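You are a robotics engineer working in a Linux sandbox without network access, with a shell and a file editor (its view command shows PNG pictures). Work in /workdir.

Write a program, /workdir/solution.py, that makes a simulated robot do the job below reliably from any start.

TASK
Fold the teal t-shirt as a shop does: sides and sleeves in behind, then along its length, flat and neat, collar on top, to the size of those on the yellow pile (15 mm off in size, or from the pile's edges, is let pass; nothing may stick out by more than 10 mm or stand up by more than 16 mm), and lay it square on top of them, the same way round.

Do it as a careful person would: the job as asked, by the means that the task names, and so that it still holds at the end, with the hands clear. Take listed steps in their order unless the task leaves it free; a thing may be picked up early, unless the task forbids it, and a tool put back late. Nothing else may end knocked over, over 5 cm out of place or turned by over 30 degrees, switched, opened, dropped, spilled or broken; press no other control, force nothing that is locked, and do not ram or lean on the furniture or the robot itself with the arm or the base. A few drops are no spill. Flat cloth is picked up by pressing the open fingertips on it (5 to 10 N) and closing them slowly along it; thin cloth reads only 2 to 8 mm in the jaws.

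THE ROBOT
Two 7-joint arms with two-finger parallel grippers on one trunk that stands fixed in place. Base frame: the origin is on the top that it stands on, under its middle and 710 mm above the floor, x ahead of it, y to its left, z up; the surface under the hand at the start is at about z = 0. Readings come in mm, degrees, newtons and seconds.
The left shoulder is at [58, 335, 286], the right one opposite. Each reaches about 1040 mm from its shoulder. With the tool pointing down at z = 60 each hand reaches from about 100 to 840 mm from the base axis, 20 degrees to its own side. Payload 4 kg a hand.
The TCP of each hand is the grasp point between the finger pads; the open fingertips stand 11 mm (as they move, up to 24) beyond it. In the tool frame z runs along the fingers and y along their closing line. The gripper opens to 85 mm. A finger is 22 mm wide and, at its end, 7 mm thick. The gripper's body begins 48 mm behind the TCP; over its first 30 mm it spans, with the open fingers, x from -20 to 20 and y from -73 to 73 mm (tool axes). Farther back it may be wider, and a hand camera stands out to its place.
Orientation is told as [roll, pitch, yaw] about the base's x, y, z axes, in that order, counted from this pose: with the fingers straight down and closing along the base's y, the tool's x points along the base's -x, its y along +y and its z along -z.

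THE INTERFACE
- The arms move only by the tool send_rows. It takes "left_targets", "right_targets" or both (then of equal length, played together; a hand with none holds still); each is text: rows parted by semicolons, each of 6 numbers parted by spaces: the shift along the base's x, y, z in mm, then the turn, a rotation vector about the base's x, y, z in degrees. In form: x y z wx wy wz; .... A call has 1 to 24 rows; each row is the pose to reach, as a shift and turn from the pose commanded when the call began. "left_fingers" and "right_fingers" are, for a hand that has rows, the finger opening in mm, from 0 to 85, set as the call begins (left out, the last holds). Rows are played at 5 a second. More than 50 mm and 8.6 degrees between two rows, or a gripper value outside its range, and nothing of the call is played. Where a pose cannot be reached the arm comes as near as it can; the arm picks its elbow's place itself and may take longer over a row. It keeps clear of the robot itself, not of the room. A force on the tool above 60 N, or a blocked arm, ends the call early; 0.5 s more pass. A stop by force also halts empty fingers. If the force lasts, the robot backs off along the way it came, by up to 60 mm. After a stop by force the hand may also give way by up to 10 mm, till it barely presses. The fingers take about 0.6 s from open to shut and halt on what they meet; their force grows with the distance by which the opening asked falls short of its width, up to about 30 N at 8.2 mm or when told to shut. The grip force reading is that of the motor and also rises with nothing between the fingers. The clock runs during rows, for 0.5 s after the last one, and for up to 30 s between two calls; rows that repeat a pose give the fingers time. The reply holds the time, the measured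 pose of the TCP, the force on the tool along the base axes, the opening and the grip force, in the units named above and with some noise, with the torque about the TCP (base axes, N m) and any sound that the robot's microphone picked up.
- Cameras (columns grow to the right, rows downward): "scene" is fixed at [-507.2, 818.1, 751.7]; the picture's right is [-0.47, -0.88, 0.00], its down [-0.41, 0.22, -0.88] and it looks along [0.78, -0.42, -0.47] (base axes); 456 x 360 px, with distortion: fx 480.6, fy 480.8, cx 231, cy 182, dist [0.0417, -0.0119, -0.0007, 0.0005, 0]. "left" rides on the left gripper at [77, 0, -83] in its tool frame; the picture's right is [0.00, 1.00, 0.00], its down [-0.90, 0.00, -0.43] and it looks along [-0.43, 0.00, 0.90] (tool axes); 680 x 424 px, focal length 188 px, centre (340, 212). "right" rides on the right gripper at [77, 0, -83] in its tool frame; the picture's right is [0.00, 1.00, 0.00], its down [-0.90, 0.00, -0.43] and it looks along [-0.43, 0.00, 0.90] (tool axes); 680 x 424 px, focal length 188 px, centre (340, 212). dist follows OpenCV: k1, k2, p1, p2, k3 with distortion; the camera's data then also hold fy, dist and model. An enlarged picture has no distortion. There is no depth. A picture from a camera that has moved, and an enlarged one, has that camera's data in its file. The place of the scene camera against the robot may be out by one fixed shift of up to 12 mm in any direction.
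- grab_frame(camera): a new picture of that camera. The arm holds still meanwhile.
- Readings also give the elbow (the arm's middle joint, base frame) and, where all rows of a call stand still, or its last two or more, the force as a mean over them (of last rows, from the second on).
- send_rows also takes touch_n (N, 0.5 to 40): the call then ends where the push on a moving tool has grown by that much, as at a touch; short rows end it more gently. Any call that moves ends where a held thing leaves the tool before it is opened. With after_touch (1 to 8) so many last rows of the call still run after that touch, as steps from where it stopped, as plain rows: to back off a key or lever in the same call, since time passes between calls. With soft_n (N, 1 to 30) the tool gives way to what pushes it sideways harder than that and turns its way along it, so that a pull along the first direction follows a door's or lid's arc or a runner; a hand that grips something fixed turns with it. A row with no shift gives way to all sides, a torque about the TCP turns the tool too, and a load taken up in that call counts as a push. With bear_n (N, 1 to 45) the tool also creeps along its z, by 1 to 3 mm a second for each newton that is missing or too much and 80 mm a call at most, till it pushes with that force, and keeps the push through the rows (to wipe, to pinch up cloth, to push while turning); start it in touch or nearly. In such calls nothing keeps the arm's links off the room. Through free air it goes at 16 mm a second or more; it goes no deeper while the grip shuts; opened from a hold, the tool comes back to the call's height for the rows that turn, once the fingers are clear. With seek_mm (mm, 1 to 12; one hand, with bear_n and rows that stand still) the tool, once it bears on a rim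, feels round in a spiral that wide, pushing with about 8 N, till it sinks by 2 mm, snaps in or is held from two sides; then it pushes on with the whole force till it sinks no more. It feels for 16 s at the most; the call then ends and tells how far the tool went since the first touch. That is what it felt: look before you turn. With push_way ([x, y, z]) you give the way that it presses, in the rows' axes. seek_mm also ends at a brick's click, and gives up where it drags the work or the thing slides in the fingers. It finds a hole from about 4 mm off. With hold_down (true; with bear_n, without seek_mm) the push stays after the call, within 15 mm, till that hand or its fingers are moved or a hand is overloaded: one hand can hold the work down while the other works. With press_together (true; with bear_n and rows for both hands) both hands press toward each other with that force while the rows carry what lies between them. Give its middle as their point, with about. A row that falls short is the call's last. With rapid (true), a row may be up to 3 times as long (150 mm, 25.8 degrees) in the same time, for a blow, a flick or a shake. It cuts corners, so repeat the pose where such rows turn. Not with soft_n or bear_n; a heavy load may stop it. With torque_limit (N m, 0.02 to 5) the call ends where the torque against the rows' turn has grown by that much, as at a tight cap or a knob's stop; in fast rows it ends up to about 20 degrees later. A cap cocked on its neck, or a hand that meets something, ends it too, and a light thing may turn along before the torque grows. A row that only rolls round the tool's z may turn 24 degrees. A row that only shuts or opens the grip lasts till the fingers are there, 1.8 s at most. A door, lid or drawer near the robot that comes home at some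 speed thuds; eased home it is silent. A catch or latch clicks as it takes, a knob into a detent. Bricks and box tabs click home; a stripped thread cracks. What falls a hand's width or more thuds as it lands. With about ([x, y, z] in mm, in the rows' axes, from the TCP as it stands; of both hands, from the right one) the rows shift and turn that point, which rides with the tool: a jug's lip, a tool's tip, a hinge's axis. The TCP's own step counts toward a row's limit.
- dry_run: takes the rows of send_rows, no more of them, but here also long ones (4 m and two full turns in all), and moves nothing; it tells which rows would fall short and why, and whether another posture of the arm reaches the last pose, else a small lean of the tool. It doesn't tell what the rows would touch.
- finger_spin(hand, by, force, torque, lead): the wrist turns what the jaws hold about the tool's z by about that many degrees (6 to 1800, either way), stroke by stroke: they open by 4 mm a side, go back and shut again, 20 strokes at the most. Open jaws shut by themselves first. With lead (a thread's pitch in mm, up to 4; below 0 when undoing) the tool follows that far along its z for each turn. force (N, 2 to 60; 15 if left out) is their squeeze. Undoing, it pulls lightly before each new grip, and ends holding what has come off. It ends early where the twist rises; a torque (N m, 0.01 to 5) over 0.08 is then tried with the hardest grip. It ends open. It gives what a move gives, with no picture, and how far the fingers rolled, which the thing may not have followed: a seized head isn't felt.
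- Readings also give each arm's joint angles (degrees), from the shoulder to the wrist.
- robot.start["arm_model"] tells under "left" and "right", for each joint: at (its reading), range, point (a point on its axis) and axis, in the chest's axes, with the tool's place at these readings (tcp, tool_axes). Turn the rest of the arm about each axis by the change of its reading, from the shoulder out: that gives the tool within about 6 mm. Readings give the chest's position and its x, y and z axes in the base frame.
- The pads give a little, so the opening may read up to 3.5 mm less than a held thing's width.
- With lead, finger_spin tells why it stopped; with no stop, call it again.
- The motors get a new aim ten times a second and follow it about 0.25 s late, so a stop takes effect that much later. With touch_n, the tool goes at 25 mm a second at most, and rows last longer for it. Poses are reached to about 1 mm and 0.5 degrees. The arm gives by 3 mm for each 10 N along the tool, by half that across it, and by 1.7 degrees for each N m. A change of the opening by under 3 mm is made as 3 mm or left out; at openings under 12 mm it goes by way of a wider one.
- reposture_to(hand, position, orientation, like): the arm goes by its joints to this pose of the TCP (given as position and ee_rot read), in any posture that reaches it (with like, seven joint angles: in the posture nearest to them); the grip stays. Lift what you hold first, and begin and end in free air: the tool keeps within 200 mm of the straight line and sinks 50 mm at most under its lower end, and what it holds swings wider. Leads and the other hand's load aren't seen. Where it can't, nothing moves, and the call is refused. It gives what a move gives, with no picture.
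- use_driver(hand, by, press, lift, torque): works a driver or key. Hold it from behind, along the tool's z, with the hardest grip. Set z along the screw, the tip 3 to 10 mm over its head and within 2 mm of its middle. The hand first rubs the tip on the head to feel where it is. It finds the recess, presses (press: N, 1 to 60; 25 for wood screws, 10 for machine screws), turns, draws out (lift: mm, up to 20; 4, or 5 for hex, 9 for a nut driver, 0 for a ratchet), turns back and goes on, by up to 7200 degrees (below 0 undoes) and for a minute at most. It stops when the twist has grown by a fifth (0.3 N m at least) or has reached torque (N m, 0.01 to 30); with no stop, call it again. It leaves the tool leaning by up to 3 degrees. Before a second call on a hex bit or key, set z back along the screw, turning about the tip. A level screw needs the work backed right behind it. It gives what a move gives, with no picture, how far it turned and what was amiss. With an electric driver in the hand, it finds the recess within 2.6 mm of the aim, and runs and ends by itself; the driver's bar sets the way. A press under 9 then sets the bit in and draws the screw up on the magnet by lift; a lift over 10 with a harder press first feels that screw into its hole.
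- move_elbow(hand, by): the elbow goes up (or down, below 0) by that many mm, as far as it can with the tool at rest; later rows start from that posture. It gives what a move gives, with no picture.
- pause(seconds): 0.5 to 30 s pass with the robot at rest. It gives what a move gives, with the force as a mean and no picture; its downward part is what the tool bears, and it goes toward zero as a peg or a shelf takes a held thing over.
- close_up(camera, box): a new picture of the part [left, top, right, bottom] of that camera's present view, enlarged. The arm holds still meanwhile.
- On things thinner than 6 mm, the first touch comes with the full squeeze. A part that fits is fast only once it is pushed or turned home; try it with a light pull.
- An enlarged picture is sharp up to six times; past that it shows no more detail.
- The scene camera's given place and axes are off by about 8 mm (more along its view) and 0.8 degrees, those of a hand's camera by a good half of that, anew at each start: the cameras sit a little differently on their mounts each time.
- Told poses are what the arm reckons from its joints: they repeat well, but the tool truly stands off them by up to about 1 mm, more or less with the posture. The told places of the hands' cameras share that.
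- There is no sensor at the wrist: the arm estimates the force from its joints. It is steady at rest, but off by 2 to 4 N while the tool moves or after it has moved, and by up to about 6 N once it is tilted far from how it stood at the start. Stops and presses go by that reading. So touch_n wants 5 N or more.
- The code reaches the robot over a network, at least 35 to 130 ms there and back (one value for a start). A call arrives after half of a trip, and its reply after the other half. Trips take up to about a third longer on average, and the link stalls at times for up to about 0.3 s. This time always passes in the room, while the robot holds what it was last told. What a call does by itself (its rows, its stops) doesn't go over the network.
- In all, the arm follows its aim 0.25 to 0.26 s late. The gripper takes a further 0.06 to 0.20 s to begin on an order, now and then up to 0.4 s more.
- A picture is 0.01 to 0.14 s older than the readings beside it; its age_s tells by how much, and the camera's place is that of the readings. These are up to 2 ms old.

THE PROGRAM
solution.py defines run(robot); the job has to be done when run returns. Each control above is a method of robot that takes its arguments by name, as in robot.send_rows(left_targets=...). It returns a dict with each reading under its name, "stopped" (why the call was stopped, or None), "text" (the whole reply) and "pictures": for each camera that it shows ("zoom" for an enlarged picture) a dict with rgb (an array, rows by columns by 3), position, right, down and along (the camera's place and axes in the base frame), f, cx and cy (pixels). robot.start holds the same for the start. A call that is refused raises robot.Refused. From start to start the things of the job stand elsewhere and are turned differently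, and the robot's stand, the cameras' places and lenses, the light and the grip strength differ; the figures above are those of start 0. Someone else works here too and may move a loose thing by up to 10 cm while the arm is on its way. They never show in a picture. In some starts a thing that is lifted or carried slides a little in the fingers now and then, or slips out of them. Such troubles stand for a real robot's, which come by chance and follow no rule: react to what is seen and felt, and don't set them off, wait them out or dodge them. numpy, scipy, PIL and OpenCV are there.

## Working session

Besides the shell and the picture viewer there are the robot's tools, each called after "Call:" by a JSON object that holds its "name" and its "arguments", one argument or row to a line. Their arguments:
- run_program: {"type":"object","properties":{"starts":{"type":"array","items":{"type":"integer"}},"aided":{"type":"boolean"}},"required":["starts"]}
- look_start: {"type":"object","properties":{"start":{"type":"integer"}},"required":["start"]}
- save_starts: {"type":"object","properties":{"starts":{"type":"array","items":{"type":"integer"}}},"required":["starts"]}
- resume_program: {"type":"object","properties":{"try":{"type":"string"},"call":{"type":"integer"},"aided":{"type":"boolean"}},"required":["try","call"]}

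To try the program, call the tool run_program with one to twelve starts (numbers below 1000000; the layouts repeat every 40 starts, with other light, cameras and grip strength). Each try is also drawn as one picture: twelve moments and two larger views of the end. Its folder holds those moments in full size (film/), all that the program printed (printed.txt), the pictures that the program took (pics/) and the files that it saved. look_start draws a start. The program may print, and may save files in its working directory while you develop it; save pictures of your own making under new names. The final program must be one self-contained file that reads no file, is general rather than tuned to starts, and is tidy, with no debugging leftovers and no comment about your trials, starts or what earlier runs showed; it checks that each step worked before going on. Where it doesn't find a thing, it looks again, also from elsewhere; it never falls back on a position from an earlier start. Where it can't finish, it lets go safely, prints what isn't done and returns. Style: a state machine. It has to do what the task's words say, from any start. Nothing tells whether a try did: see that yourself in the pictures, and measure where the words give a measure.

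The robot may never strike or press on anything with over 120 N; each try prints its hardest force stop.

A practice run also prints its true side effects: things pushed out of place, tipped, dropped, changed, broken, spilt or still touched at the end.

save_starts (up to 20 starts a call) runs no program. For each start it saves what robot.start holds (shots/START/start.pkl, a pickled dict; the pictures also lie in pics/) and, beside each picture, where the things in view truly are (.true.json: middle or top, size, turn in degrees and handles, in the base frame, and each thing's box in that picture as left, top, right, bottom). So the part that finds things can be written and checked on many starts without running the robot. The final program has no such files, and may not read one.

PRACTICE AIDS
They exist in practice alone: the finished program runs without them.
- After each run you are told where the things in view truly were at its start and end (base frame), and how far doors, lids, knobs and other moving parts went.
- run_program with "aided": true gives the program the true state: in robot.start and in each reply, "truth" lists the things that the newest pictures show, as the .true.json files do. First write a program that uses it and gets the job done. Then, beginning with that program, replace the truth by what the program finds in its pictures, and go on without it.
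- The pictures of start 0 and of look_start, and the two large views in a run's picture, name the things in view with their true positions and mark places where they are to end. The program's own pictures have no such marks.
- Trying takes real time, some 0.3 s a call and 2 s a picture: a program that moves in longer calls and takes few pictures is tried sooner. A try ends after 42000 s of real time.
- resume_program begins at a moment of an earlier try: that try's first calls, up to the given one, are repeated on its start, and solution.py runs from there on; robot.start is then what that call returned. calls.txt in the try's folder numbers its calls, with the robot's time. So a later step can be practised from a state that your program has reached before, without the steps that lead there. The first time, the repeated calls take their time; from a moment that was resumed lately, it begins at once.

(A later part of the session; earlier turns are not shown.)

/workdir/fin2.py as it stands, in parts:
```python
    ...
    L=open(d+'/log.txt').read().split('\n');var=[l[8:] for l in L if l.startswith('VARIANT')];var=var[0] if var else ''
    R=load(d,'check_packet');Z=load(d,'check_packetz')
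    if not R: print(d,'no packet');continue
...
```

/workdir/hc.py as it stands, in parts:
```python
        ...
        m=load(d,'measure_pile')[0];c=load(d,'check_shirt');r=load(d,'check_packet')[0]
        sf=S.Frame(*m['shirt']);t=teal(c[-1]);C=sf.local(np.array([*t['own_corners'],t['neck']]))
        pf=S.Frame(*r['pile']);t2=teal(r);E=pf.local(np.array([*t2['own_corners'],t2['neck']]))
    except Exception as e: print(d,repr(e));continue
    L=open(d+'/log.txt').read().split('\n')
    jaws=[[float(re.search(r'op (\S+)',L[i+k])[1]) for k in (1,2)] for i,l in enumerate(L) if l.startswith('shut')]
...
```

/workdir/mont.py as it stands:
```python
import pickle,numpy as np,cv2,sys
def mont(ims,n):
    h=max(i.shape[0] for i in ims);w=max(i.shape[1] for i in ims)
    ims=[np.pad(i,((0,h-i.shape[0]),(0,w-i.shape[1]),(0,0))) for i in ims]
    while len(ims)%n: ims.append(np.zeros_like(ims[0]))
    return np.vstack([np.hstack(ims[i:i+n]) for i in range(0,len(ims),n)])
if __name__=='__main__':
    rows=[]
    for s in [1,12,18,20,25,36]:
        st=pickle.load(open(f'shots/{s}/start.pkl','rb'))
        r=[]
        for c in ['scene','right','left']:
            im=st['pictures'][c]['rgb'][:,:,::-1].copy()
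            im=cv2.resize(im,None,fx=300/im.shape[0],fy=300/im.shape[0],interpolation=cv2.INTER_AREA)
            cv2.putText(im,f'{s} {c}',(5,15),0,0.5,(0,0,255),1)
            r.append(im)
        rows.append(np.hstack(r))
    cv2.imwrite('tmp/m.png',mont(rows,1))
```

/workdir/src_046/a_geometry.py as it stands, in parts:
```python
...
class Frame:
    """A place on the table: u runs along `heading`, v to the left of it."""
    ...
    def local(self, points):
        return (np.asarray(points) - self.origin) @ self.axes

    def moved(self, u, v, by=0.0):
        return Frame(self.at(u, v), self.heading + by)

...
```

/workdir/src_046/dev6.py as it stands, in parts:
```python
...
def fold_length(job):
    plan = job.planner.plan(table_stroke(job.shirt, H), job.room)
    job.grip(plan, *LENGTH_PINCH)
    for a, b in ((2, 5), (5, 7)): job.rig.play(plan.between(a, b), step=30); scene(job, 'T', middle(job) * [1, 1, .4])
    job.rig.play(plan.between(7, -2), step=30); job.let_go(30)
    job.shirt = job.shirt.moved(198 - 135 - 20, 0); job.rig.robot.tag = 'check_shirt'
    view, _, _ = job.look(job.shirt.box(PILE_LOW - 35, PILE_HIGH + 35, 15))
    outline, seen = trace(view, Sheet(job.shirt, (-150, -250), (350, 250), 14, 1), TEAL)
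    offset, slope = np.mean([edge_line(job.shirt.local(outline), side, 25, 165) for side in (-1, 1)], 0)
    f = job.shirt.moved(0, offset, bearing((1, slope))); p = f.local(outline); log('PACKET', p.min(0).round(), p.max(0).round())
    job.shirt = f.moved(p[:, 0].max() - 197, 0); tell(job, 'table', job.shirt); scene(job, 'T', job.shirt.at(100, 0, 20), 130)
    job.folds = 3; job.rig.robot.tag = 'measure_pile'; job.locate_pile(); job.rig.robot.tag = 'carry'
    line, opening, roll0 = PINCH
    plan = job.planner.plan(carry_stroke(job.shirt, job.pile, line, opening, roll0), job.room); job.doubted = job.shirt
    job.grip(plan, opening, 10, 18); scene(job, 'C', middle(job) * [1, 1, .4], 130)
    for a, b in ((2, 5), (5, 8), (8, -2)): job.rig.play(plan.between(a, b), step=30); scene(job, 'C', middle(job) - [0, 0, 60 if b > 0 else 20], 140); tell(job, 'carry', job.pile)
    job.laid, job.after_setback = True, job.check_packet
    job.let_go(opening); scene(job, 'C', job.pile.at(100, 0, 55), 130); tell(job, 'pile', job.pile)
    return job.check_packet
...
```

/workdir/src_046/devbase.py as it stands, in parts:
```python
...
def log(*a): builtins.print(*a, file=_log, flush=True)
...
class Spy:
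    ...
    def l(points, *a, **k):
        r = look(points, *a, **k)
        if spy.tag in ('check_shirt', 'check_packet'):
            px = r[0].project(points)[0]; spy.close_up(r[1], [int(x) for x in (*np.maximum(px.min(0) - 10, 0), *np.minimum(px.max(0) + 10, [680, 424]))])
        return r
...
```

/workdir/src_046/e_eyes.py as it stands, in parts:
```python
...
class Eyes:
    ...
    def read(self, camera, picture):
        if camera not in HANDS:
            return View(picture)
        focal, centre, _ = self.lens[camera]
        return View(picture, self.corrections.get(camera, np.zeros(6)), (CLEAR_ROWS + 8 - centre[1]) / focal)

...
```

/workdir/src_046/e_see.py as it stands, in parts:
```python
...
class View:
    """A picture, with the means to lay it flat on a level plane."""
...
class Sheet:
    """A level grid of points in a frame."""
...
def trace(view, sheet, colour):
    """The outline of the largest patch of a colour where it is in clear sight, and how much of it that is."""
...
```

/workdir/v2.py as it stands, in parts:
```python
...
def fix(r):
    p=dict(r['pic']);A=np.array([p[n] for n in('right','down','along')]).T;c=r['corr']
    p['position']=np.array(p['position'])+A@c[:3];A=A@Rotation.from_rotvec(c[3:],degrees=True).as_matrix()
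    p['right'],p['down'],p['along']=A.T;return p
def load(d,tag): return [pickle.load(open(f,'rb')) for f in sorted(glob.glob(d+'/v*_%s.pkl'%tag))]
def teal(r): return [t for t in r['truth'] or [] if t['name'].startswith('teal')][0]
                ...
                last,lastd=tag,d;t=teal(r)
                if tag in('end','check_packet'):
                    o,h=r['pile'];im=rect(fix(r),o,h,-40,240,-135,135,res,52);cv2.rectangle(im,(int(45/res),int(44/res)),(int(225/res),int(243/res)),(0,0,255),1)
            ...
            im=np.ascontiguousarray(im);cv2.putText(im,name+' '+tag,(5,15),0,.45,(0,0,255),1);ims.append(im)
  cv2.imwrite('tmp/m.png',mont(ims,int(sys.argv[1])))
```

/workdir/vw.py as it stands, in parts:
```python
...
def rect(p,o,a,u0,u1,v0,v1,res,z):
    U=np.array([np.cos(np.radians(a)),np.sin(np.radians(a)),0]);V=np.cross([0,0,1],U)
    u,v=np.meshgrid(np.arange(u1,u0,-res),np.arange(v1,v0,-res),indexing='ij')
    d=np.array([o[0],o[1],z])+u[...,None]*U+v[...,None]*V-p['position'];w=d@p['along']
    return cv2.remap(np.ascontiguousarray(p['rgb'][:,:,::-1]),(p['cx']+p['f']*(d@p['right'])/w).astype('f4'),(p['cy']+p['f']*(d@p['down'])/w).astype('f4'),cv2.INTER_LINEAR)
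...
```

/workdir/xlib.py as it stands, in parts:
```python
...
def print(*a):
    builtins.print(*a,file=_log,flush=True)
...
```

```bash
cd /workdir; cat > tk.py <<'E'
import sys,glob,re,cv2,numpy as np,sol as S
from v2 import *
ims=[]
for a in sys.argv[1:]:
  for d in sorted(glob.glob('runs/'+a+'*')):
    L=open(d+'/log.txt').read().split('\n');var=[l[8:] for l in L if l.startswith('VARIANT')][0]
    R=load(d,'check_packet');Z=load(d,'check_packetz')
    print(d[-4:],var,[l[5:] for l in L if l.startswith('TUCK')],[l.split(']')[0].split('[')[1].split(',')[1::6] for l in L if l.startswith('plan tuck')],[l[12:] for l in L if 'edge_line' in l])
    for k,(r,z) in enumerate(zip(R,Z)):
        top=[t for t in r['truth'] if t['name'].startswith('folded') and t['centre'][2]>20]
        pf=S.Frame(*r['pile']).moved(96,0)
        if top: pf=S.Frame(top[0]['centre'],top[0]['yaw']+90 if 'yaw' in top[0] else pf.heading)
        v=S.View(r['pic'],r['corr'],(230-212)/188);out,seen=S.trace(v,S.Sheet(pf,(-250,-250),(250,250),54,1),S.TEAL);P=pf.local(out)[:,:2]
        lo=np.array([-99.5,-90])-P.min(0);hi=P.max(0)-[99.5,90];w=[np.ptp(P[np.abs(P[:,0]-u)<4,1]) for u in (-70,10)]
        t=teal(r);C=pf.local(np.array([*t['own_corners'],t['neck']]))[:,1]
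        print('    ',len(top),' '.join('%4.0f'%y for y in [lo[0],hi[0],lo[1],hi[1]]),'| dwid %3.0f'%(lo[1]+hi[1]),'| w',np.round(w),'|',np.round(C),'top',t['top_z'])
        im=rect(fix(z),pf.origin,pf.heading,-125,125,-120,120,.95,54);cv2.rectangle(im,(int(30/.95),int(25.5/.95)),(int(210/.95),int(224.5/.95)),(0,0,255),1)
        cv2.putText(im,d[-4:]+' '+var+' #%d'%k,(5,15),0,.45,(0,0,255),1)
        if len(R)>1: ims.append(im)
cv2.imwrite('tmp/m.png',mont(ims,6))
E
python tk.py 048
```

```text
2321 -1.5 75 ['1 142.0 101.0'] [[' 0', ' 0', ' 0']] ['(-1, [-75.9, -79.6])', '(1, [75.8, 79.6])']
     1   -0    7   -4   11 | dwid   7 | w [159. 172.] | [ 58. -17.  46. -53.   4.] top 76.0
     1   -1    5   -5    8 | dwid   3 | w [152. 167.] | [ 58. -16.  47. -53.   4.] top 76.0
     1    1    6   -8   14 | dwid   6 | w [158. 171.] | [ 61. -16.  49. -52.   7.] top 74.0
2328 -1.5 75 ['1 142.0 92.00000000000003', '-1 142.0 -97.00000000000001'] [[' -5', ' 1', ' 2'], [' 0', ' 0', ' 0']] ['(-1, [-75.4, -79.2])', '(1, [75.7, 78.9])']
     1    7    2    7    2 | dwid   9 | w [156. 175.] | [ 45. -12.  31. -54. -10.] top 69.0
     1    7    1    7    0 | dwid   7 | w [156. 174.] | [ 46. -12.  31. -54.  -9.] top 69.0
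     1    8    3    8    1 | dwid   9 | w [155. 176.] | [ 46. -11.  31. -54. -10.] top 69.0
2330 -1.5 75 ['1 142.0 90.00000000000004', '-1 142.0 -99.00000000000003'] [[' 0', ' 0', ' 0'], [' 0', ' 0', ' 0']] ['(-1, [-68.5, -80.7])', '(1, [74.3, 78.4])']
     1    4   -2   10   -2 | dwid   8 | w [154. 174.] | [ 44. -28.  27. -52.  -4.] top 69.0
     1    4   -1    8   -2 | dwid   6 | w [154. 173.] | [ 44. -28.  27. -53.  -4.] top 69.0
     1    3   -0    9   -2 | dwid   7 | w [153. 174.] | [ 45. -29.  27. -54.  -4.] top 70.0
2362 1.5 75 ['1 142.0 93.00000000000004'] [[' 0', ' 0', ' 0']] ['(-1, [-74.3, -77.9])', '(1, [72.9, 77.7])']
     1    2    3   -2    1 | dwid  -1 | w [151. 167.] | [ 19. -36.  41. -50.   6.] top 71.0
     1    2    3   -2   -1 | dwid  -3 | w [150. 167.] | [ 19. -37.  41. -51.   6.] top 71.0
     1    2    4    1   -2 | dwid  -1 | w [150. 168.] | [ 19. -37.  41. -51.   7.] top 71.0
2369 1.5 75 ['1 142.0 92.00000000000004'] [[' 0', ' 0', ' 0']] ['(-1, [-75.5, -78.9])', '(1, [75.6, 78.8])']
     1   -4    9   -7    0 | dwid  -7 | w [155. 165.] | [ 23. -30.  33. -49.  10.] top 71.0
     1   -4   11   -6   -1 | dwid  -7 | w [155. 164.] | [ 24. -29.  33. -50.  10.] top 71.0
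     1   -6   12   -7    0 | dwid  -7 | w [155. 165.] | [ 24. -29.  32. -50.  12.] top 71.0
2372 1.5 75 ['1 141.0 101.00000000000006', '-1 137.0 -87.00000000000003'] [[' 0', ' 0', ' 0'], [' 0', ' 0', ' 0']] ['(-1, [-78.5, -81.7])', '(1, [77.9, 82.3])']
     1    2    5   -2   10 | dwid   8 | w [160. 182.] | [ 52. -22.  17. -31.  12.] top 72.0
     1    2    4    3    3 | dwid   6 | w [160. 180.] | [ 49. -26.  15. -36.  -0.] top 71.0
     1    1    4    6    4 | dwid  10 | w [160. 182.] | [ 49. -26.  15. -37.  -2.] top 71.0
2405 -1.5 83 ['-1 142.0 -100.00000000000001'] [[' 0', ' -5', ' 2']] ['(-1, [-74.7, -79.1])', '(1, [75.0, 78.3])']
     1   -0   10   11   -9 | dwid   2 | w [156. 170.] | [ 32. -21.  34. -56.  -9.] top 70.0
     1   -0   10    6   -9 | dwid  -3 | w [156. 168.] | [ 32. -21.  35. -56.  -9.] top 70.0
     1   -1   12    7   -9 | dwid  -2 | w [157. 169.] | [ 30. -21.  34. -57.  -9.] top 70.0
2418 -1.5 83 ['1 142.0 91.00000000000001', '-1 142.0 -93.00000000000001'] [[' 0', ' 55', ' 7'], [' 0', ' 0', ' 0']] ['(-1, [-77.5, -79.0])', '(1, [76.6, 79.1])']
     1    3    4    3    0 | dwid   3 | w [160. 174.] | [ 37. -22.  39. -54.  -7.] top 69.0
     1   -0    4    9   -6 | dwid   3 | w [160. 174.] | [ 35. -27.  32. -62. -18.] top 70.0
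     1    1    5   10   -6 | dwid   4 | w [160. 175.] | [ 36. -27.  32. -62. -17.] top 68.0
2427 -1.5 83 ['1 142.0 87.00000000000003', '-1 142.0 -94.0'] [[' 0', ' 0', ' 0'], [' 0', ' 0', ' 0']] ['(-1, [-75.2, -79.9])', '(1, [75.6, 79.4])']
     1   -2   -0    6   -5 | dwid   1 | w [157. 173.] | [ 39. -17.  29. -57.  -5.] top 71.0
     1   -2   -0    4   -4 | dwid   0 | w [157. 173.] | [ 40. -17.  28. -58.  -5.] top 71.0
     1    1   -1    8   -5 | dwid   3 | w [158. 175.] | [ 39. -17.  28. -58.  -6.] top 70.0
2451 1.5 83 [] [] ['(-1, [-75.4, -79.1])', '(1, [75.7, 78.2])']
     1    7   -3   -1   -9 | dwid -10 | w [155. 166.] | [ 23.  -9.  -1. -54.   3.] top 72.0
2459 1.5 83 ['1 142.0 88.0', '-1 142.0 -98.0'] [[' 11', ' 0', ' -1'], [' 0', ' 0', ' 0']] ['(-1, [-76.9, -80.1])', '(1, [76.3, 80.6])']
     1    1    4    9   -4 | dwid   5 | w [159. 175.] | [ 27. -15.  18. -52.   3.] top 70.0
     1    5   -0    7   -5 | dwid   2 | w [161. 175.] | [ 27. -16.  17. -53.   1.] top 70.0
     1    6   -0    9   -3 | dwid   6 | w [161. 177.] | [ 28. -14.  18. -52.   3.] top 70.0
2465 1.5 83 ['1 142.0 88.0'] [[' 36', ' 0', ' 0']] ['(-1, [-75.8, -79.2])', '(1, [75.7, 79.0])']
     1   -0    2   -2   -4 | dwid  -6 | w [157. 166.] | [ 24. -22.   3. -56.   5.] top 70.0
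```

View /workdir/tmp/m.png

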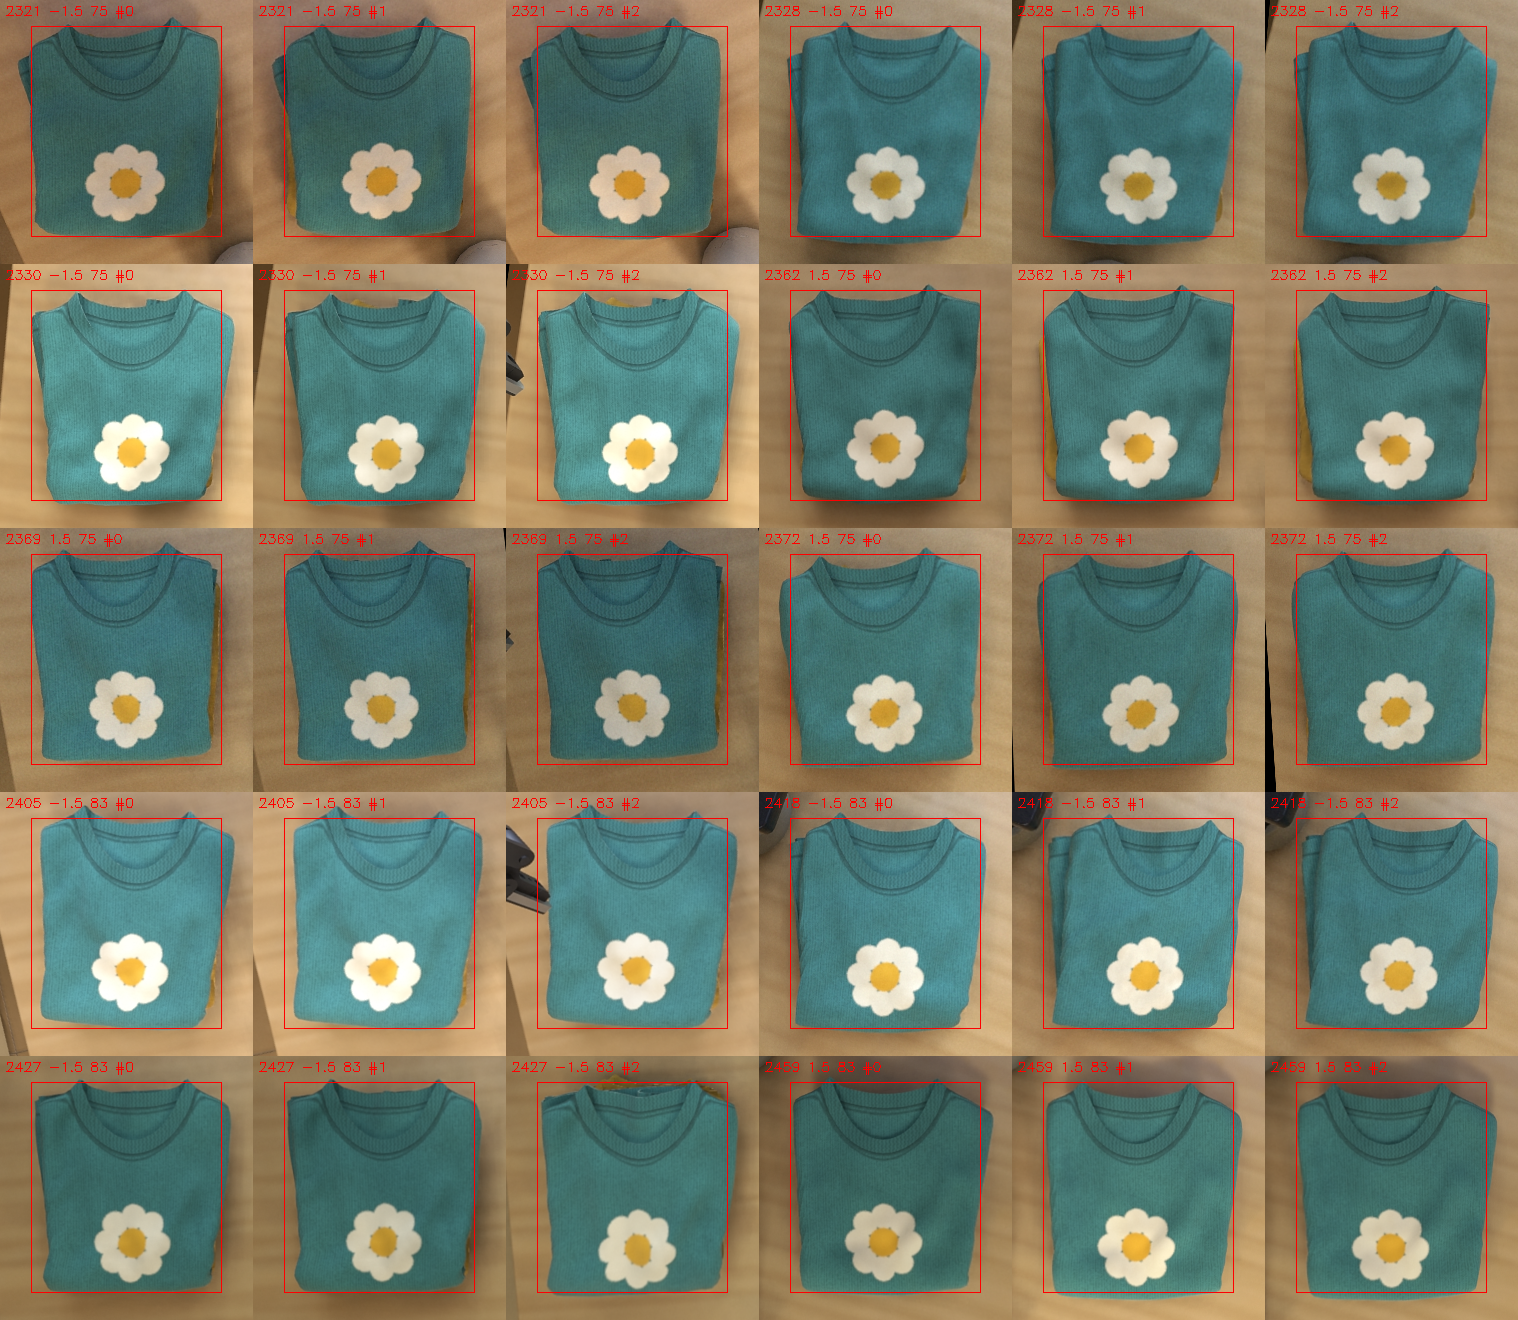

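```bash
cd /workdir; ls; cat build.sh; wc -l src/*; cat src/f_folds.py
```

```text
__pycache__
an.py
an2.py
an3.py
an4.py
an5.py
big.py
build.sh
e1.py
e2.py
e3.py
e4.py
e5.py
e6.py
ed.py
ev.py
exps
fin.py
fin2.py
hc.py
hm.py
hm4.py
hue.py
jw.py
kin.py
lay.py
log.txt
lv.py
mall.sh
mk.sh
mock0.py
mock1.py
mock2.py
mont.py
msum.py
om.py
opt.py
ortho.py
ov.py
pics
pilev.py
pm.py
pv.py
q.py
q2.py
rep.py
rep2.py
ring.py
rolls.py
rp.py
runs
sc.py
sel.py
shots
sm.sh
sol.py
solution.py
sp.py
src
src_011
src_016
src_020
src_021
src_026
src_028
src_035
src_036
src_038
src_045
src_046
st.py
start0
su.py
sv.py
sw.py
t.py
tips.py
tk.py
tmp
tp.py
tp2.py
tq.py
tr.py
ts.py
tv.py
v2.py
vw.py
wid.py
x1.py
x2.py
x3.py
xlib.py
#!/bin/bash
# build.sh LAST...  -> solution.py
cd /workdir/src; cat a_geometry.py b_arms.py c_plan.py d_rig.py e_see.py e_eyes.py f_folds.py "$@" > ../solution.py
   93 src/a_geometry.py
  106 src/b_arms.py
  128 src/c_plan.py
  189 src/d_rig.py
   96 src/dev1.py
   31 src/dev10.py
   11 src/dev2.py
   71 src/dev3.py
    4 src/dev4.py
   62 src/dev5.py
   67 src/dev6.py
    5 src/dev7.py
    4 src/dev8.py
   40 src/dev9.py
   80 src/devbase.py
   71 src/e_eyes.py
  196 src/e_see.py
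   87 src/f_folds.py
  392 src/g_job.py
 1733 total


# ---------------------------------------------------------------- the strokes

HOVER = 125.0
HEM_GRIP, SHOULDER_GRIP = 22.0, 345.0
# Where the side folds are pinched, from the middle line, at the hem and at the shoulder.
# The strip is narrower than the pile, because it spreads again while it hangs from the hands.
FIRST_LINE, SECOND_LINE = np.array([69.5, 73.5]), np.array([78.0, 80.0])
# The grips' way in the second side fold: (outward shift, height at the shoulder, height at the hem).
# They rise in an arc about the first crease, which so stays on the table.
SECOND_WAY = [(-12, 25, 25), (-12, 80, 80), (-44, 140, 140), (-92, 174, 168), (-140, 168, 146),
              (-120, 132, 100), (-50, 72, 42), (23, 14, 10), (37, 5, 5)]
SECOND_DRAG = 52.0  # How far that draws the shirt along.
# The length fold is pinched this far from the hem, through the side flaps, so that they stay shut.
LENGTH_LINE = 199.5
# A strip spreads more from grips that are farther apart, so their span follows its width at the shoulders.
STRIP_WIDTHS, LENGTH_SPANS = (153.0, 161.0), (74.0, 60.0)
LAYING_TURN = 1.0  # The pile's edges stand turned by this much against the frame that is fitted to its rim.
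# For a pinch: the jaws' opening, the push, how thick the cloth lies, and what the jaws read with all layers caught.
SIDE_PINCH, LENGTH_PINCH = (30, 7, 5, 2.95), (70, 10, 9, 5.5)
# Ways of the grips over the pile, as (distance from its crease edge, height), each with its price.
# The best begins well beyond the collar edge: both halves are drawn up over it and come to lie taut.
LAYING_END = [(152, 98), (97, 59), (46, 23), (32, 14)]
LAYING_WAYS = [([(249, 196), (245, 157), (204, 128), *LAYING_END], 0.0),
               ([(230, 196), (228, 160), (200, 131), *LAYING_END], 2.5),
               ([(217, 196), (217, 162), (196, 133), *LAYING_END], 6.0),
               ([(205, 196), (205, 166), (190, 138), *LAYING_END], 16.0)]
# Where the open fingertips pat the folded shirt flat, their opening and their push.
PATS, PAT_OPENING, PAT_FORCE = [(22, 19), (22, -19), (72, -19), (72, 19), (122, 19), (122, -19)], 78, 10


def first_way(drag):
    """The grips' way in the first side fold, which draws the shirt along by about `drag`."""
    return [(-12, 25, 25), (min(-12, drag - 140), 155, 155), (drag - 212, 196, 192), (drag - 198, 162, 158),
            (drag - 105, 52, 48), (drag - 12, 8, 8), (drag, 5, 5)]


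def side_stroke(shirt, side, line, way):
    """Pinch the shirt along a line on one side of its middle and lay that side under."""
    taper = bearing((SHOULDER_GRIP - HEM_GRIP, side * (line[1] - line[0])))
    crease = shirt.moved((HEM_GRIP + SHOULDER_GRIP) / 2, side * line.mean(), 90 + 90 * side + taper)
    top = int(np.argmax([point[1] for point in way]))
    stages = np.interp(range(len(way)), [-1, top, top + 1, len(way) - 1], [0, 1, 2, 3])
    keys = [(crease, HOVER, 0, 0), (crease, 0, 0, 0)]
    keys += [(crease.moved(0, -out), (shoulder + hem) / 2, side * (hem - shoulder), stage)
             for (out, shoulder, hem), stage in zip(way, stages)]
    return Stroke(SHOULDER_GRIP - HEM_GRIP, [*keys, (keys[-1][0], HOVER, 0, 3)])


def length_stroke(strip, span, pile, way=LAYING_WAYS[0][0]):
    """Pinch the strip across its middle, carry it over the pile and lay its hem half under."""
    crease, place = strip.moved(LENGTH_LINE, 0, -90), pile.moved(0, 0, LAYING_TURN)
    heights = [height for _, height in way]
    stages = np.interp(heights, [heights[-1], heights[0]], [3, 2])
    laying = [(place.moved(u, 0, -90), PILE_TOP + height, 0, stage) for (u, height), stage in zip(way, stages)]
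    keys = [(crease, HOVER, 0, 0), (crease, 0, 0, 0), (crease.moved(0, 8), 28, 0, 0.1),
            (crease.moved(0, 25), laying[0][1], 0, 1), *laying, (laying[-1][0], PILE_TOP + 90, 0, 3)]
    return Stroke(span, keys, swing=4, relief=0.3)


def pat_stroke(pile):
    """Come down on each spot of the folded shirt and rise again."""
    keys = [(pile.moved(*spot), PILE_TOP + z, 0, 0) for spot in PATS for z in (48, 14, 48)]
    above = [(key[0], PILE_TOP + HOVER, 0, 0) for key in (keys[0], keys[-1])]
    return Stroke(0, [above[0], *keys, above[1]], reach=OPEN_REACH)


def push_stroke(pile, direction, distance):
    """Push the pile at its foot with both open fingertips, along one of its axes."""
    depth = (PILE_HIGH - PILE_LOW)[direction // 90 % 2] / 2
    contact = pile.moved(PILE_MIDDLE, 0, direction).moved(-depth - FINGER_WIDTH / 2, 0)
    keys = [(-28, HOVER), (-28, 5), (distance, 5), (distance - 25, 8), (distance - 30, HOVER)]
    return Stroke(0, [(contact.moved(u, 0), z, 0, 0) for u, z in keys], pitch=-20, reach=OPEN_REACH)


def pushed(pile, direction, distance):
    return pile.moved(*(turn(UP, direction) @ X_AXIS * distance)[:2])


def is_free(pile, strip, room):
    """Whether the pile would stand clear of the shirt, the post and the arms' feet, inside the work's room."""
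    box = joined(*[[(PILE_LOW[0], PILE_HIGH[1]), PILE_HIGH]] * 2)
    feet = np.array([POST[0, 0], *room.feet])
    corners = pile.box(PILE_LOW, PILE_HIGH)
    return (distances(pile.local(feet), box).min() > 70 and distances(strip.local(corners), STRIP).min() > 25
            and distances(pile.local(strip.at(*STRIP.T)), box).min() > 25 and room.depth(corners).min() > 50)
```

```bash
cd /workdir; cat src/g_job.py; cat dev10.py 2>/dev/null || cat src/dev10.py
```

```text
# ---------------------------------------------------------------- the job

TABLE = Frame((0, 0), 0), (-450, -750), (1000, 1000)
# Spots of the table to look at for a thing that the first pictures do not show.
SURVEY = [(400, 0), (330, 420), (330, -420), (120, 600), (120, -600), (-60, 170), (-60, -170), (650, 250),
          (650, -250)]
MOST_SETBACKS = 8
EASY_COST, SLIDE_PRICE = 9.0, 3.0
EDGE_TOLERANCE, HOME_TOLERANCE = 15.0, 30.0


class Job:
    """The state machine: each state is a method that returns the next one."""

    def __init__(self, robot):
        self.rig = Rig(robot)
        self.eyes, self.planner = Eyes(self.rig), Planner(self.rig.chains)
        self.views = [self.eyes.read(*item) for item in robot.start["pictures"].items()]
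        self.known = {"hands": ([self.rig.pose(hand)[0] for hand in HANDS], 110),
                      "elbows": ([np.array(robot.start[hand + "_elbow"]) for hand in HANDS], 62)}
        self.shirt = self.pile = self.pile_home = self.plan = self.slide = self.doubted = None
        self.lookers, self.side, self.folds, self.span = HANDS, 1, 0, min(LENGTH_SPANS)
        self.may_slide, self.laid = True, False
        self.after_setback, self.outcome = self.find_shirt, "Not done: the teal shirt is not folded."

    def run(self):
        state, setbacks = self.find_shirt, 0
        while state:
            try:
                state = state()
            except Setback as setback:
                print(f"{state.__name__}: {setback}")
                setbacks += 1
                self.let_go_safely()
                if setbacks < MOST_SETBACKS:
                    state = self.after_setback
                else:
                    state = self.return_pile if setbacks < MOST_SETBACKS + 2 else None
        if self.pile_home:
            print("Not done: the yellow pile is not back in its place.")
        print(self.outcome)

    @property
    def room(self):
        return Room(self.rig.chains, self.known.values())

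    @property
    def forms(self):
        """The shirt's outline after no, one and two side folds."""
        return [SHIRT, HALF_FOLDED[self.side], STRIP]

    # ---- finding things

    def look(self, points, hands=HANDS, unlike=(), favour=40):
        hand, yaw = self.eyes.face(points, self.room, hands, unlike, favour)
        self.views.append(self.eyes.take(hand))
        return self.views[-1], hand, yaw

    def search(self, colour, shape, z):
        """Find a shape in the pictures so far, or else in new ones from elsewhere."""
        sheet, spots = Sheet(*TABLE, z, 6), list(SURVEY)
        while True:
            frame, share, _ = best_match(evidence(self.views, sheet, colour), sheet, shape)
            if share > 0.6:
                return frame
            if not spots:
                self.views = []
                raise Setback(f"the {colour.name} cloth is not in sight")
            if share > 0.15:
                spots.sort(key=lambda spot: np.linalg.norm(frame.origin[:2] - spot))
            self.look(Frame(spots.pop(0), 0).box((-130, -130), (130, 130), z), favour=8)

    def find_shirt(self):
        self.shirt = self.search(TEAL, SHIRT, 3)
        self.known["shirt"] = self.shirt.at(*SHIRT.T), 120
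        return self.measure_shirt

    def measure_shirt(self):
        """Two looks from opposite sides give the flat shirt's place and the camera's seat on its mount."""
        sightings, hands, yaws = [], self.lookers, []
        for _ in range(2):
            view, hand, yaw = self.look(self.shirt.at(*surround(SHIRT, 15), 3), hands, yaws)
            outline, _ = trace(view, Sheet(self.shirt, (-130, -370), (530, 370), 3, 1.5), TEAL)
            shirt, share = fit_shape(outline, self.shirt, SHIRT)
            if share < 0.45 or (sightings and shift_between(shirt, self.shirt, SHIRT) > 35):
                self.views = [view]
                raise Setback("the shirt is not where it was seen")
            sightings.append((view, outline))
            self.shirt, hands, yaws = shirt, [hand], [yaw]
        self.eyes.corrections[hand], self.shirt = calibrate(sightings, self.shirt)
        self.known["shirt"] = self.shirt.at(*SHIRT.T), 130
        return self.find_pile

    def find_pile(self):
        """Place the pile; the camera that sees it best is calibrated while the shirt still lies flat."""
        self.pile = self.pile or self.search(YELLOW, PILE, PILE_RIM)
        hand = self.locate_pile(favour=8)
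        if hand not in self.eyes.corrections:
            self.lookers = [hand]
            return self.measure_shirt
        self.after_setback = self.check_shirt
        return self.fold_first_side

    def locate_pile(self, favour=40):
        """Measure the top shirt of the pile, following it if it has been moved; tells which hand looked."""
        for attempt in range(4):
            middle = self.pile.moved(PILE_MIDDLE, 0)
            self.known[f"pile {len(self.known)}"] = self.pile.box(PILE_LOW, PILE_HIGH), 150
            view, hand, _ = self.look(middle.box((-125, -125), (125, 125), PILE_TOP), favour=favour)
            outline, seen = trace(view, Sheet(middle, (-260, -260), (260, 260), PILE_RIM, 1.5), YELLOW)
            if len(outline) > 30:
                self.pile, share = fit_pile(outline, middle.heading)
                if share > 0.7 and seen > 0.7 and np.linalg.norm(middle.local(self.pile.at(PILE_MIDDLE, 0))) < 30:
                    return hand
            if attempt or len(outline) <= 30:
                self.views = [view]
                self.pile = self.search(YELLOW, PILE, PILE_RIM)
        raise Setback("the yellow pile cannot be made out")

    def new_place(self, frame, shape, colour, z):
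        """Where a shape has been moved to, as both hands see it from where they are; None if it lies at `frame`."""
        sheet, parts = Sheet(frame, shape.min(0) - 130, shape.max(0) + 130, z, 2), []
        for view in map(self.eyes.take, HANDS):
            points, _ = trace(view, sheet, colour)
            parts.append(points[np.linalg.norm(points - view.eye, axis=1) < 2 * (view.eye[2] - z)])
        outline = np.vstack(parts)
        if len(outline) < 50:
            return None
        found, _ = fit_shape(outline, frame, shape)
        before, after = (np.mean(np.abs(distances(place.local(outline), shape)) > 14) for place in (frame, found))
        moved = before > 0.5 or (before - after > 0.14 and shift_between(found, frame, shape) > 18)
        return found if moved else None

    def check_shirt(self):
        """Look at the shirt, tell how far it is folded, and go on from there."""
        yaws = []
        for _ in range(3):
            view, _, yaw = self.look(self.shirt.at(*surround(self.forms[self.folds], 35), 8), unlike=yaws)
            outline, seen = trace(view, Sheet(self.shirt, (-200, -420), (600, 420), 3 + 3 * self.folds, 1.5), TEAL)
            if len(outline) < 30:
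                self.views = [view]
                self.shirt = self.search(TEAL, self.forms[self.folds], 6)
                continue
            sheet = Sheet(self.shirt, (-200, -420), (600, 420), 6, 5)
            votes = evidence([view], sheet, TEAL)
            matches = [best_match(votes, sheet, form, range(-40, 41, 4)) for form in self.forms]
            self.folds = int(np.argmax([overlap for _, _, overlap in matches]))
            frame, _, overlap = matches[self.folds]
            self.shirt, _ = fit_shape(outline, frame, self.forms[self.folds])
            self.known[f"shirt {self.folds}"] = self.shirt.at(*self.forms[self.folds].T), 110
            if seen > 0.85:
                break
            yaws.append(yaw)
        if seen < 0.5:
            raise Setback("the shirt cannot be made out")
        if overlap < 0.7:
            raise Setback("the shirt lies in a heap")
        if self.folds == 0:
            return self.fold_first_side
        if self.folds == 1:
            open_half = outline[self.side * self.shirt.local(outline)[:, 1] < 20]
            self.shirt, _ = fit_shape(open_half, self.shirt, SHIRT)
            return self.fold_second_side
        right, left = (edge_line(self.shirt.local(outline), side, 20, 350) for side in (-1, 1))
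        offset, slope = (right + left) / 2
        self.shirt = self.shirt.moved(0, offset, bearing((1, slope)))
        self.span = float(np.interp((left - right) @ (1, SHOULDER_GRIP), STRIP_WIDTHS, LENGTH_SPANS))
        return self.measure_pile

    def measure_pile(self):
        self.locate_pile()
        return self.fold_onto_pile

    # ---- handling the cloth

    def reach(self, plan):
        """Bring the hands to where a plan begins."""
        if plan.trouble > MOST_TROUBLE:
            raise Setback("the work is out of the arms' reach")
        goals = {hand: track[0] for hand, track in plan.joints.items()}
        if len(goals) == 1:
            (hand, track), = plan.joints.items()
            goals.update(self.rig.aside(hand, self.rig.chains[hand].limbs(track)[0], self.room))
        self.rig.travel(*self.rig.route(goals, self.room))
        self.plan = plan

    def grip(self, plan, opening, force, thickness, full):
        """Pinch the cloth with both hands, if it still lies where it was seen."""
        rig, shape = self.rig, self.forms[self.folds]
        self.reach(plan)
        down = {hand: poses[-1] for hand, poses in plan.between(0, 1).items()}
        rig.play({hand: [(position + 50 * UP, axes)] for hand, (position, axes) in down.items()}, opening)
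        seen_twice = self.doubted and shift_between(self.doubted, self.shirt, shape) < 10
        if not seen_twice and self.new_place(self.shirt, shape, TEAL, 3 + 3 * self.folds):
            self.doubted = self.shirt
            raise Setback("the shirt has been moved")
        hands = HANDS
        for attempt in range(3):
            if attempt:
                rig.shift(hands, 12 * UP, opening)
                rig.set_fingers(hands, opening + 5 * attempt)
            rig.play({hand: [(down[hand][0] + thickness * UP, down[hand][1])] for hand in hands})
            rig.pinch(hands, min(force + 2 * attempt, 10))
            hands = [hand for hand in HANDS if rig.opening(hand) < full]
            if not hands:
                break
        if len(rig.holding) < 2:
            raise Setback("the fingers do not catch the cloth")
        rig.play(plan.between(1, 2), step=30)

    def let_go(self, opening):
        self.rig.set_fingers(self.plan.poses, opening)
        self.rig.draw_back(self.plan.poses)
        self.rig.play({hand: poses[-1:] for hand, poses in self.plan.poses.items()})
        self.plan = None

    def let_go_safely(self):
        """Go back along a stroke that was broken off, put the cloth down and lift the hands clear."""
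        rig, plan, self.plan = self.rig, self.plan, None
        if not plan:
            return
        hands, lifted = list(plan.poses), plan.stroke.key_rows[2]
        row = int(np.argmin(sum(np.linalg.norm([pose[0] - rig.aim[hand][0] for pose in poses], axis=1)
                                for hand, poses in plan.poses.items())))
        back = {hand: poses[lifted:row][::-1] for hand, poses in plan.poses.items()}
        steps = [lambda: rig.play(back, step=30)] if rig.holding and row > lifted else []
        steps += [lambda: rig.set_fingers(hands, min(85, 32 + max(map(rig.opening, hands)))),
                  lambda: rig.draw_back(hands),
                  lambda: rig.shift(hands, UP * max(20, 170 - min(rig.aim[hand][0][2] for hand in hands)))]
        for step in steps:
            try:
                step()
            except Setback as setback:
                print(f"while letting go: {setback}")

    # ---- folding

    def fold_side(self, plan):
        self.grip(plan, *SIDE_PINCH)
        self.rig.play(plan.between(2, -2), step=30)
        self.let_go(24)
        self.folds += 1

    def fold_first_side(self):
        """Choose the side, and how far to draw the shirt, so that all three folds are within reach."""
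        options = []
        away = -int(np.sign(self.shirt.local(self.pile.origin)[1]))
        for side, drag in ((away, 37), (away, 100), (away, 150), (-away, 37)):
            after = self.shirt.moved(0, side * (drag + 8))
            first, second, laying = (self.planner.plan(stroke, self.room) for stroke in (
                side_stroke(self.shirt, side, FIRST_LINE, first_way(drag)),
                side_stroke(after, -side, SECOND_LINE, SECOND_WAY),
                length_stroke(after.moved(0, -side * SECOND_DRAG), self.span, self.pile)))
            cost = first.cost + second.cost + min(laying.cost, EASY_COST + SLIDE_PRICE) + drag / 60
            options.append((cost, side, after, first))
            if first.cost + second.cost < 2.5:
                break
        _, self.side, after, plan = min(options, key=lambda option: option[0])
        self.fold_side(plan)
        self.shirt = after
        return self.check_shirt

    def fold_second_side(self):
        self.fold_side(self.planner.plan(side_stroke(self.shirt, -self.side, SECOND_LINE, SECOND_WAY), self.room))
        self.shirt = self.shirt.moved(0, -self.side * SECOND_DRAG)
        return self.check_shirt

    def plan_laying(self):
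        """The cost, the plan and the way of the best laying that is within reach."""
        options = []
        for way, price in LAYING_WAYS:
            plan = self.planner.plan(length_stroke(self.shirt, self.span, self.pile, way), self.room)
            options.append((plan.cost + price, plan, way))
            if plan.trouble < 0.5:
                break
        return min(options, key=lambda option: option[0])

    def fold_onto_pile(self):
        """Lift the strip at the length fold, carry it over the pile and lay it down there."""
        cost, plan, way = self.plan_laying()
        if cost > EASY_COST and self.may_slide:
            self.may_slide, self.slide = False, self.best_slide(cost - SLIDE_PRICE)
            if self.slide:
                return self.slide_pile
        self.grip(plan, *LENGTH_PINCH)
        self.rig.play(plan.between(2, 4), step=30)
        pile = self.new_place(self.pile, PILE, YELLOW, PILE_RIM)
        if pile:
            self.pile, stroke = pile, length_stroke(self.shirt, self.span, pile, way)
            self.plan = plan = Plan(self.planner, stroke, plan.style, plan.numbers, self.room)
            self.rig.play({hand: poses[-1:] for hand, poses in plan.between(3, 4).items()}, step=15)
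        self.rig.play(plan.between(4, -2), step=30)
        self.laid, self.after_setback = True, self.check_packet
        self.outcome = "Not done: the shirt is laid down, but has not been seen lying on the pile."
        self.let_go(30)
        return self.pat_flat

    def pat_flat(self):
        plan = self.planner.plan(pat_stroke(self.pile), self.room)
        self.reach(plan)
        for key in range(0, 3 * len(PATS), 3):
            self.rig.play(plan.between(key, key + 1), PAT_OPENING)
            self.rig.play(plan.between(key + 1, key + 2))
            self.rig.press(plan.poses, PAT_FORCE)
            self.rig.play(plan.between(key + 2, key + 3), 85)
        self.rig.play(plan.between(-2, -1))
        self.plan = None
        return self.check_packet

    def packet_overhang(self):
        """How far the folded shirt reaches beyond the pile's low and high edges, along u and v."""
        yaws = []
        for _ in range(3):
            view, _, yaw = self.look(self.pile.box(PILE_LOW - 28, PILE_HIGH + 28, PACKET_TOP), unlike=yaws)
            outline, seen = trace(view, Sheet(self.pile, (-150, -250), (350, 250), PACKET_TOP, 1), TEAL)
            if seen > 0.6:
                points = self.pile.local(outline)[:, :2]
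                return np.array([PILE_LOW - points.min(0), points.max(0) - PILE_HIGH])
            yaws.append(yaw)
        raise Setback("the folded shirt is not seen on the pile")

    def check_packet(self):
        """Measure the folded shirt's edges and size against the pile's."""
        overhang = self.packet_overhang()
        error = np.abs([*overhang, overhang.sum(0)]).max()
        if error < EDGE_TOLERANCE:
            self.outcome = f"The teal shirt lies folded on the yellow pile, within {error:.0f} mm of its outline."
        else:
            self.outcome = f"Not done: the folded shirt is {error:.0f} mm off the pile's outline."
        return self.return_pile

    # ---- bringing the pile within reach of both hands

    def push(self, plan):
        self.rig.set_fingers(plan.poses, 85)
        self.rig.play(plan.between(0, 2), step=25, touch_n=25)
        self.rig.play(plan.between(2, -1))
        self.plan = None

    def best_slide(self, limit):
        """The push, with the pile's new place, that makes the laying easiest, if any costs less than `limit`."""
        best = None
        for direction, distance in itertools.product((0, 90, 180, 270), (90, 150)):
            pile = pushed(self.pile, direction, distance)
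            if not is_free(pile, self.shirt, self.room):
                continue
            plans = [self.planner.plan(stroke, self.room) for stroke in (
                push_stroke(self.pile, direction, distance),
                length_stroke(self.shirt, self.span, pile),
                push_stroke(pile, (direction + 180) % 360, distance))]
            cost = sum(plan.cost for plan in plans)
            if cost < limit:
                best, limit = (plans[0], pile), cost
        return best

    def slide_pile(self):
        plan, pile = self.slide
        self.reach(plan)
        self.pile_home = self.pile
        self.push(plan)
        self.pile = pile
        return self.measure_pile

    def return_pile(self):
        if not self.pile_home:
            return None
        self.after_setback = self.check_pile
        way = self.pile.local(self.pile_home.at(PILE_MIDDLE, 0)) - (PILE_MIDDLE, 0, 0)
        direction, distance = int(round(bearing(way) / 90)) % 4 * 90, np.abs(way).max()
        plan = self.planner.plan(push_stroke(self.pile, direction, distance), self.room)
        self.reach(plan)
        self.push(plan)
        self.pile = pushed(self.pile, direction, distance)
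        return self.check_pile

    def check_pile(self):
        """See that the pile is back in its place; the folded shirt on top of it shows where it is."""
        self.after_setback = self.return_pile
        if self.laid:
            low, high = self.packet_overhang()
            self.pile = self.pile.moved(*(high - low) / 2)
        else:
            self.locate_pile()
        if shift_between(self.pile, self.pile_home, PILE) > HOME_TOLERANCE:
            raise Setback("the pile is not back in its place")
        self.pile_home = None


def run(robot):
    Job(robot).run()
MOST_SETBACKS = 3
GRIP_TURN = (-1.5, 1.5)[VAR % 2]
DEPTH = (83, 75)[VAR // 2 % 2]
FIRST_LINE, SECOND_LINE = np.array([69.5, 73.0]), np.array([80.0, 82.0])
STRIP_WIDTHS, LENGTH_SPANS = (153.0, 161.0), (76.0, 70.0)
_ls = length_stroke
def length_stroke(strip, *a):
    return _ls(strip.moved(LENGTH_LINE, 0, -GRIP_TURN).moved(-LENGTH_LINE, 0), *a)
def tuck_stroke(pile, side, u, start, depth):
    contact = pile.moved(u, 0, -90 * side)
    keys = [(start, PILE_TOP + 90), (start, 38), (depth, 38), (depth + 14, 40), (start, PILE_TOP + 90)]
    return Stroke(0, [(contact.moved(-w - FINGER_WIDTH / 2, 0), z, 0, 0) for w, z in keys], reach=21)
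def run(robot):
    spy = Spy(robot); job = Job(spy); instrument(job, spy); log('VARIANT', GRIP_TURN, DEPTH)
    job.may_slide = False
    job.run()
    if not job.laid: return
    try:
        outline, _ = trace(job.views[-1], Sheet(job.pile, (-150, -250), (350, 250), PACKET_TOP, 1), TEAL)
        P = job.pile.local(outline)[:, :2]; done = 0
        for side in (1, -1):
            u, v = P[np.argmax(side * P[:, 1])]
            if abs(v) < 87: continue
            u = np.clip(u - 10, 40, 142); log('TUCK', side, u, v); spy.tag = 'tuck'
            plan = job.planner.plan(tuck_stroke(job.pile, side, u, abs(v) + 12, DEPTH), job.room)
            job.reach(plan); job.rig.set_fingers(plan.poses, 42)
            job.rig.play(plan.between(0, 1)); job.rig.play(plan.between(1, 2), step=10)
            job.rig.play(plan.between(2, 4), 42); job.rig.set_fingers(plan.poses, 85); job.plan = None; done += 1
        if done:
            job.check_packet(); job.pat_flat(); job.check_packet()
    except Setback as e: log('FAILED', e); job.let_go_safely()
```

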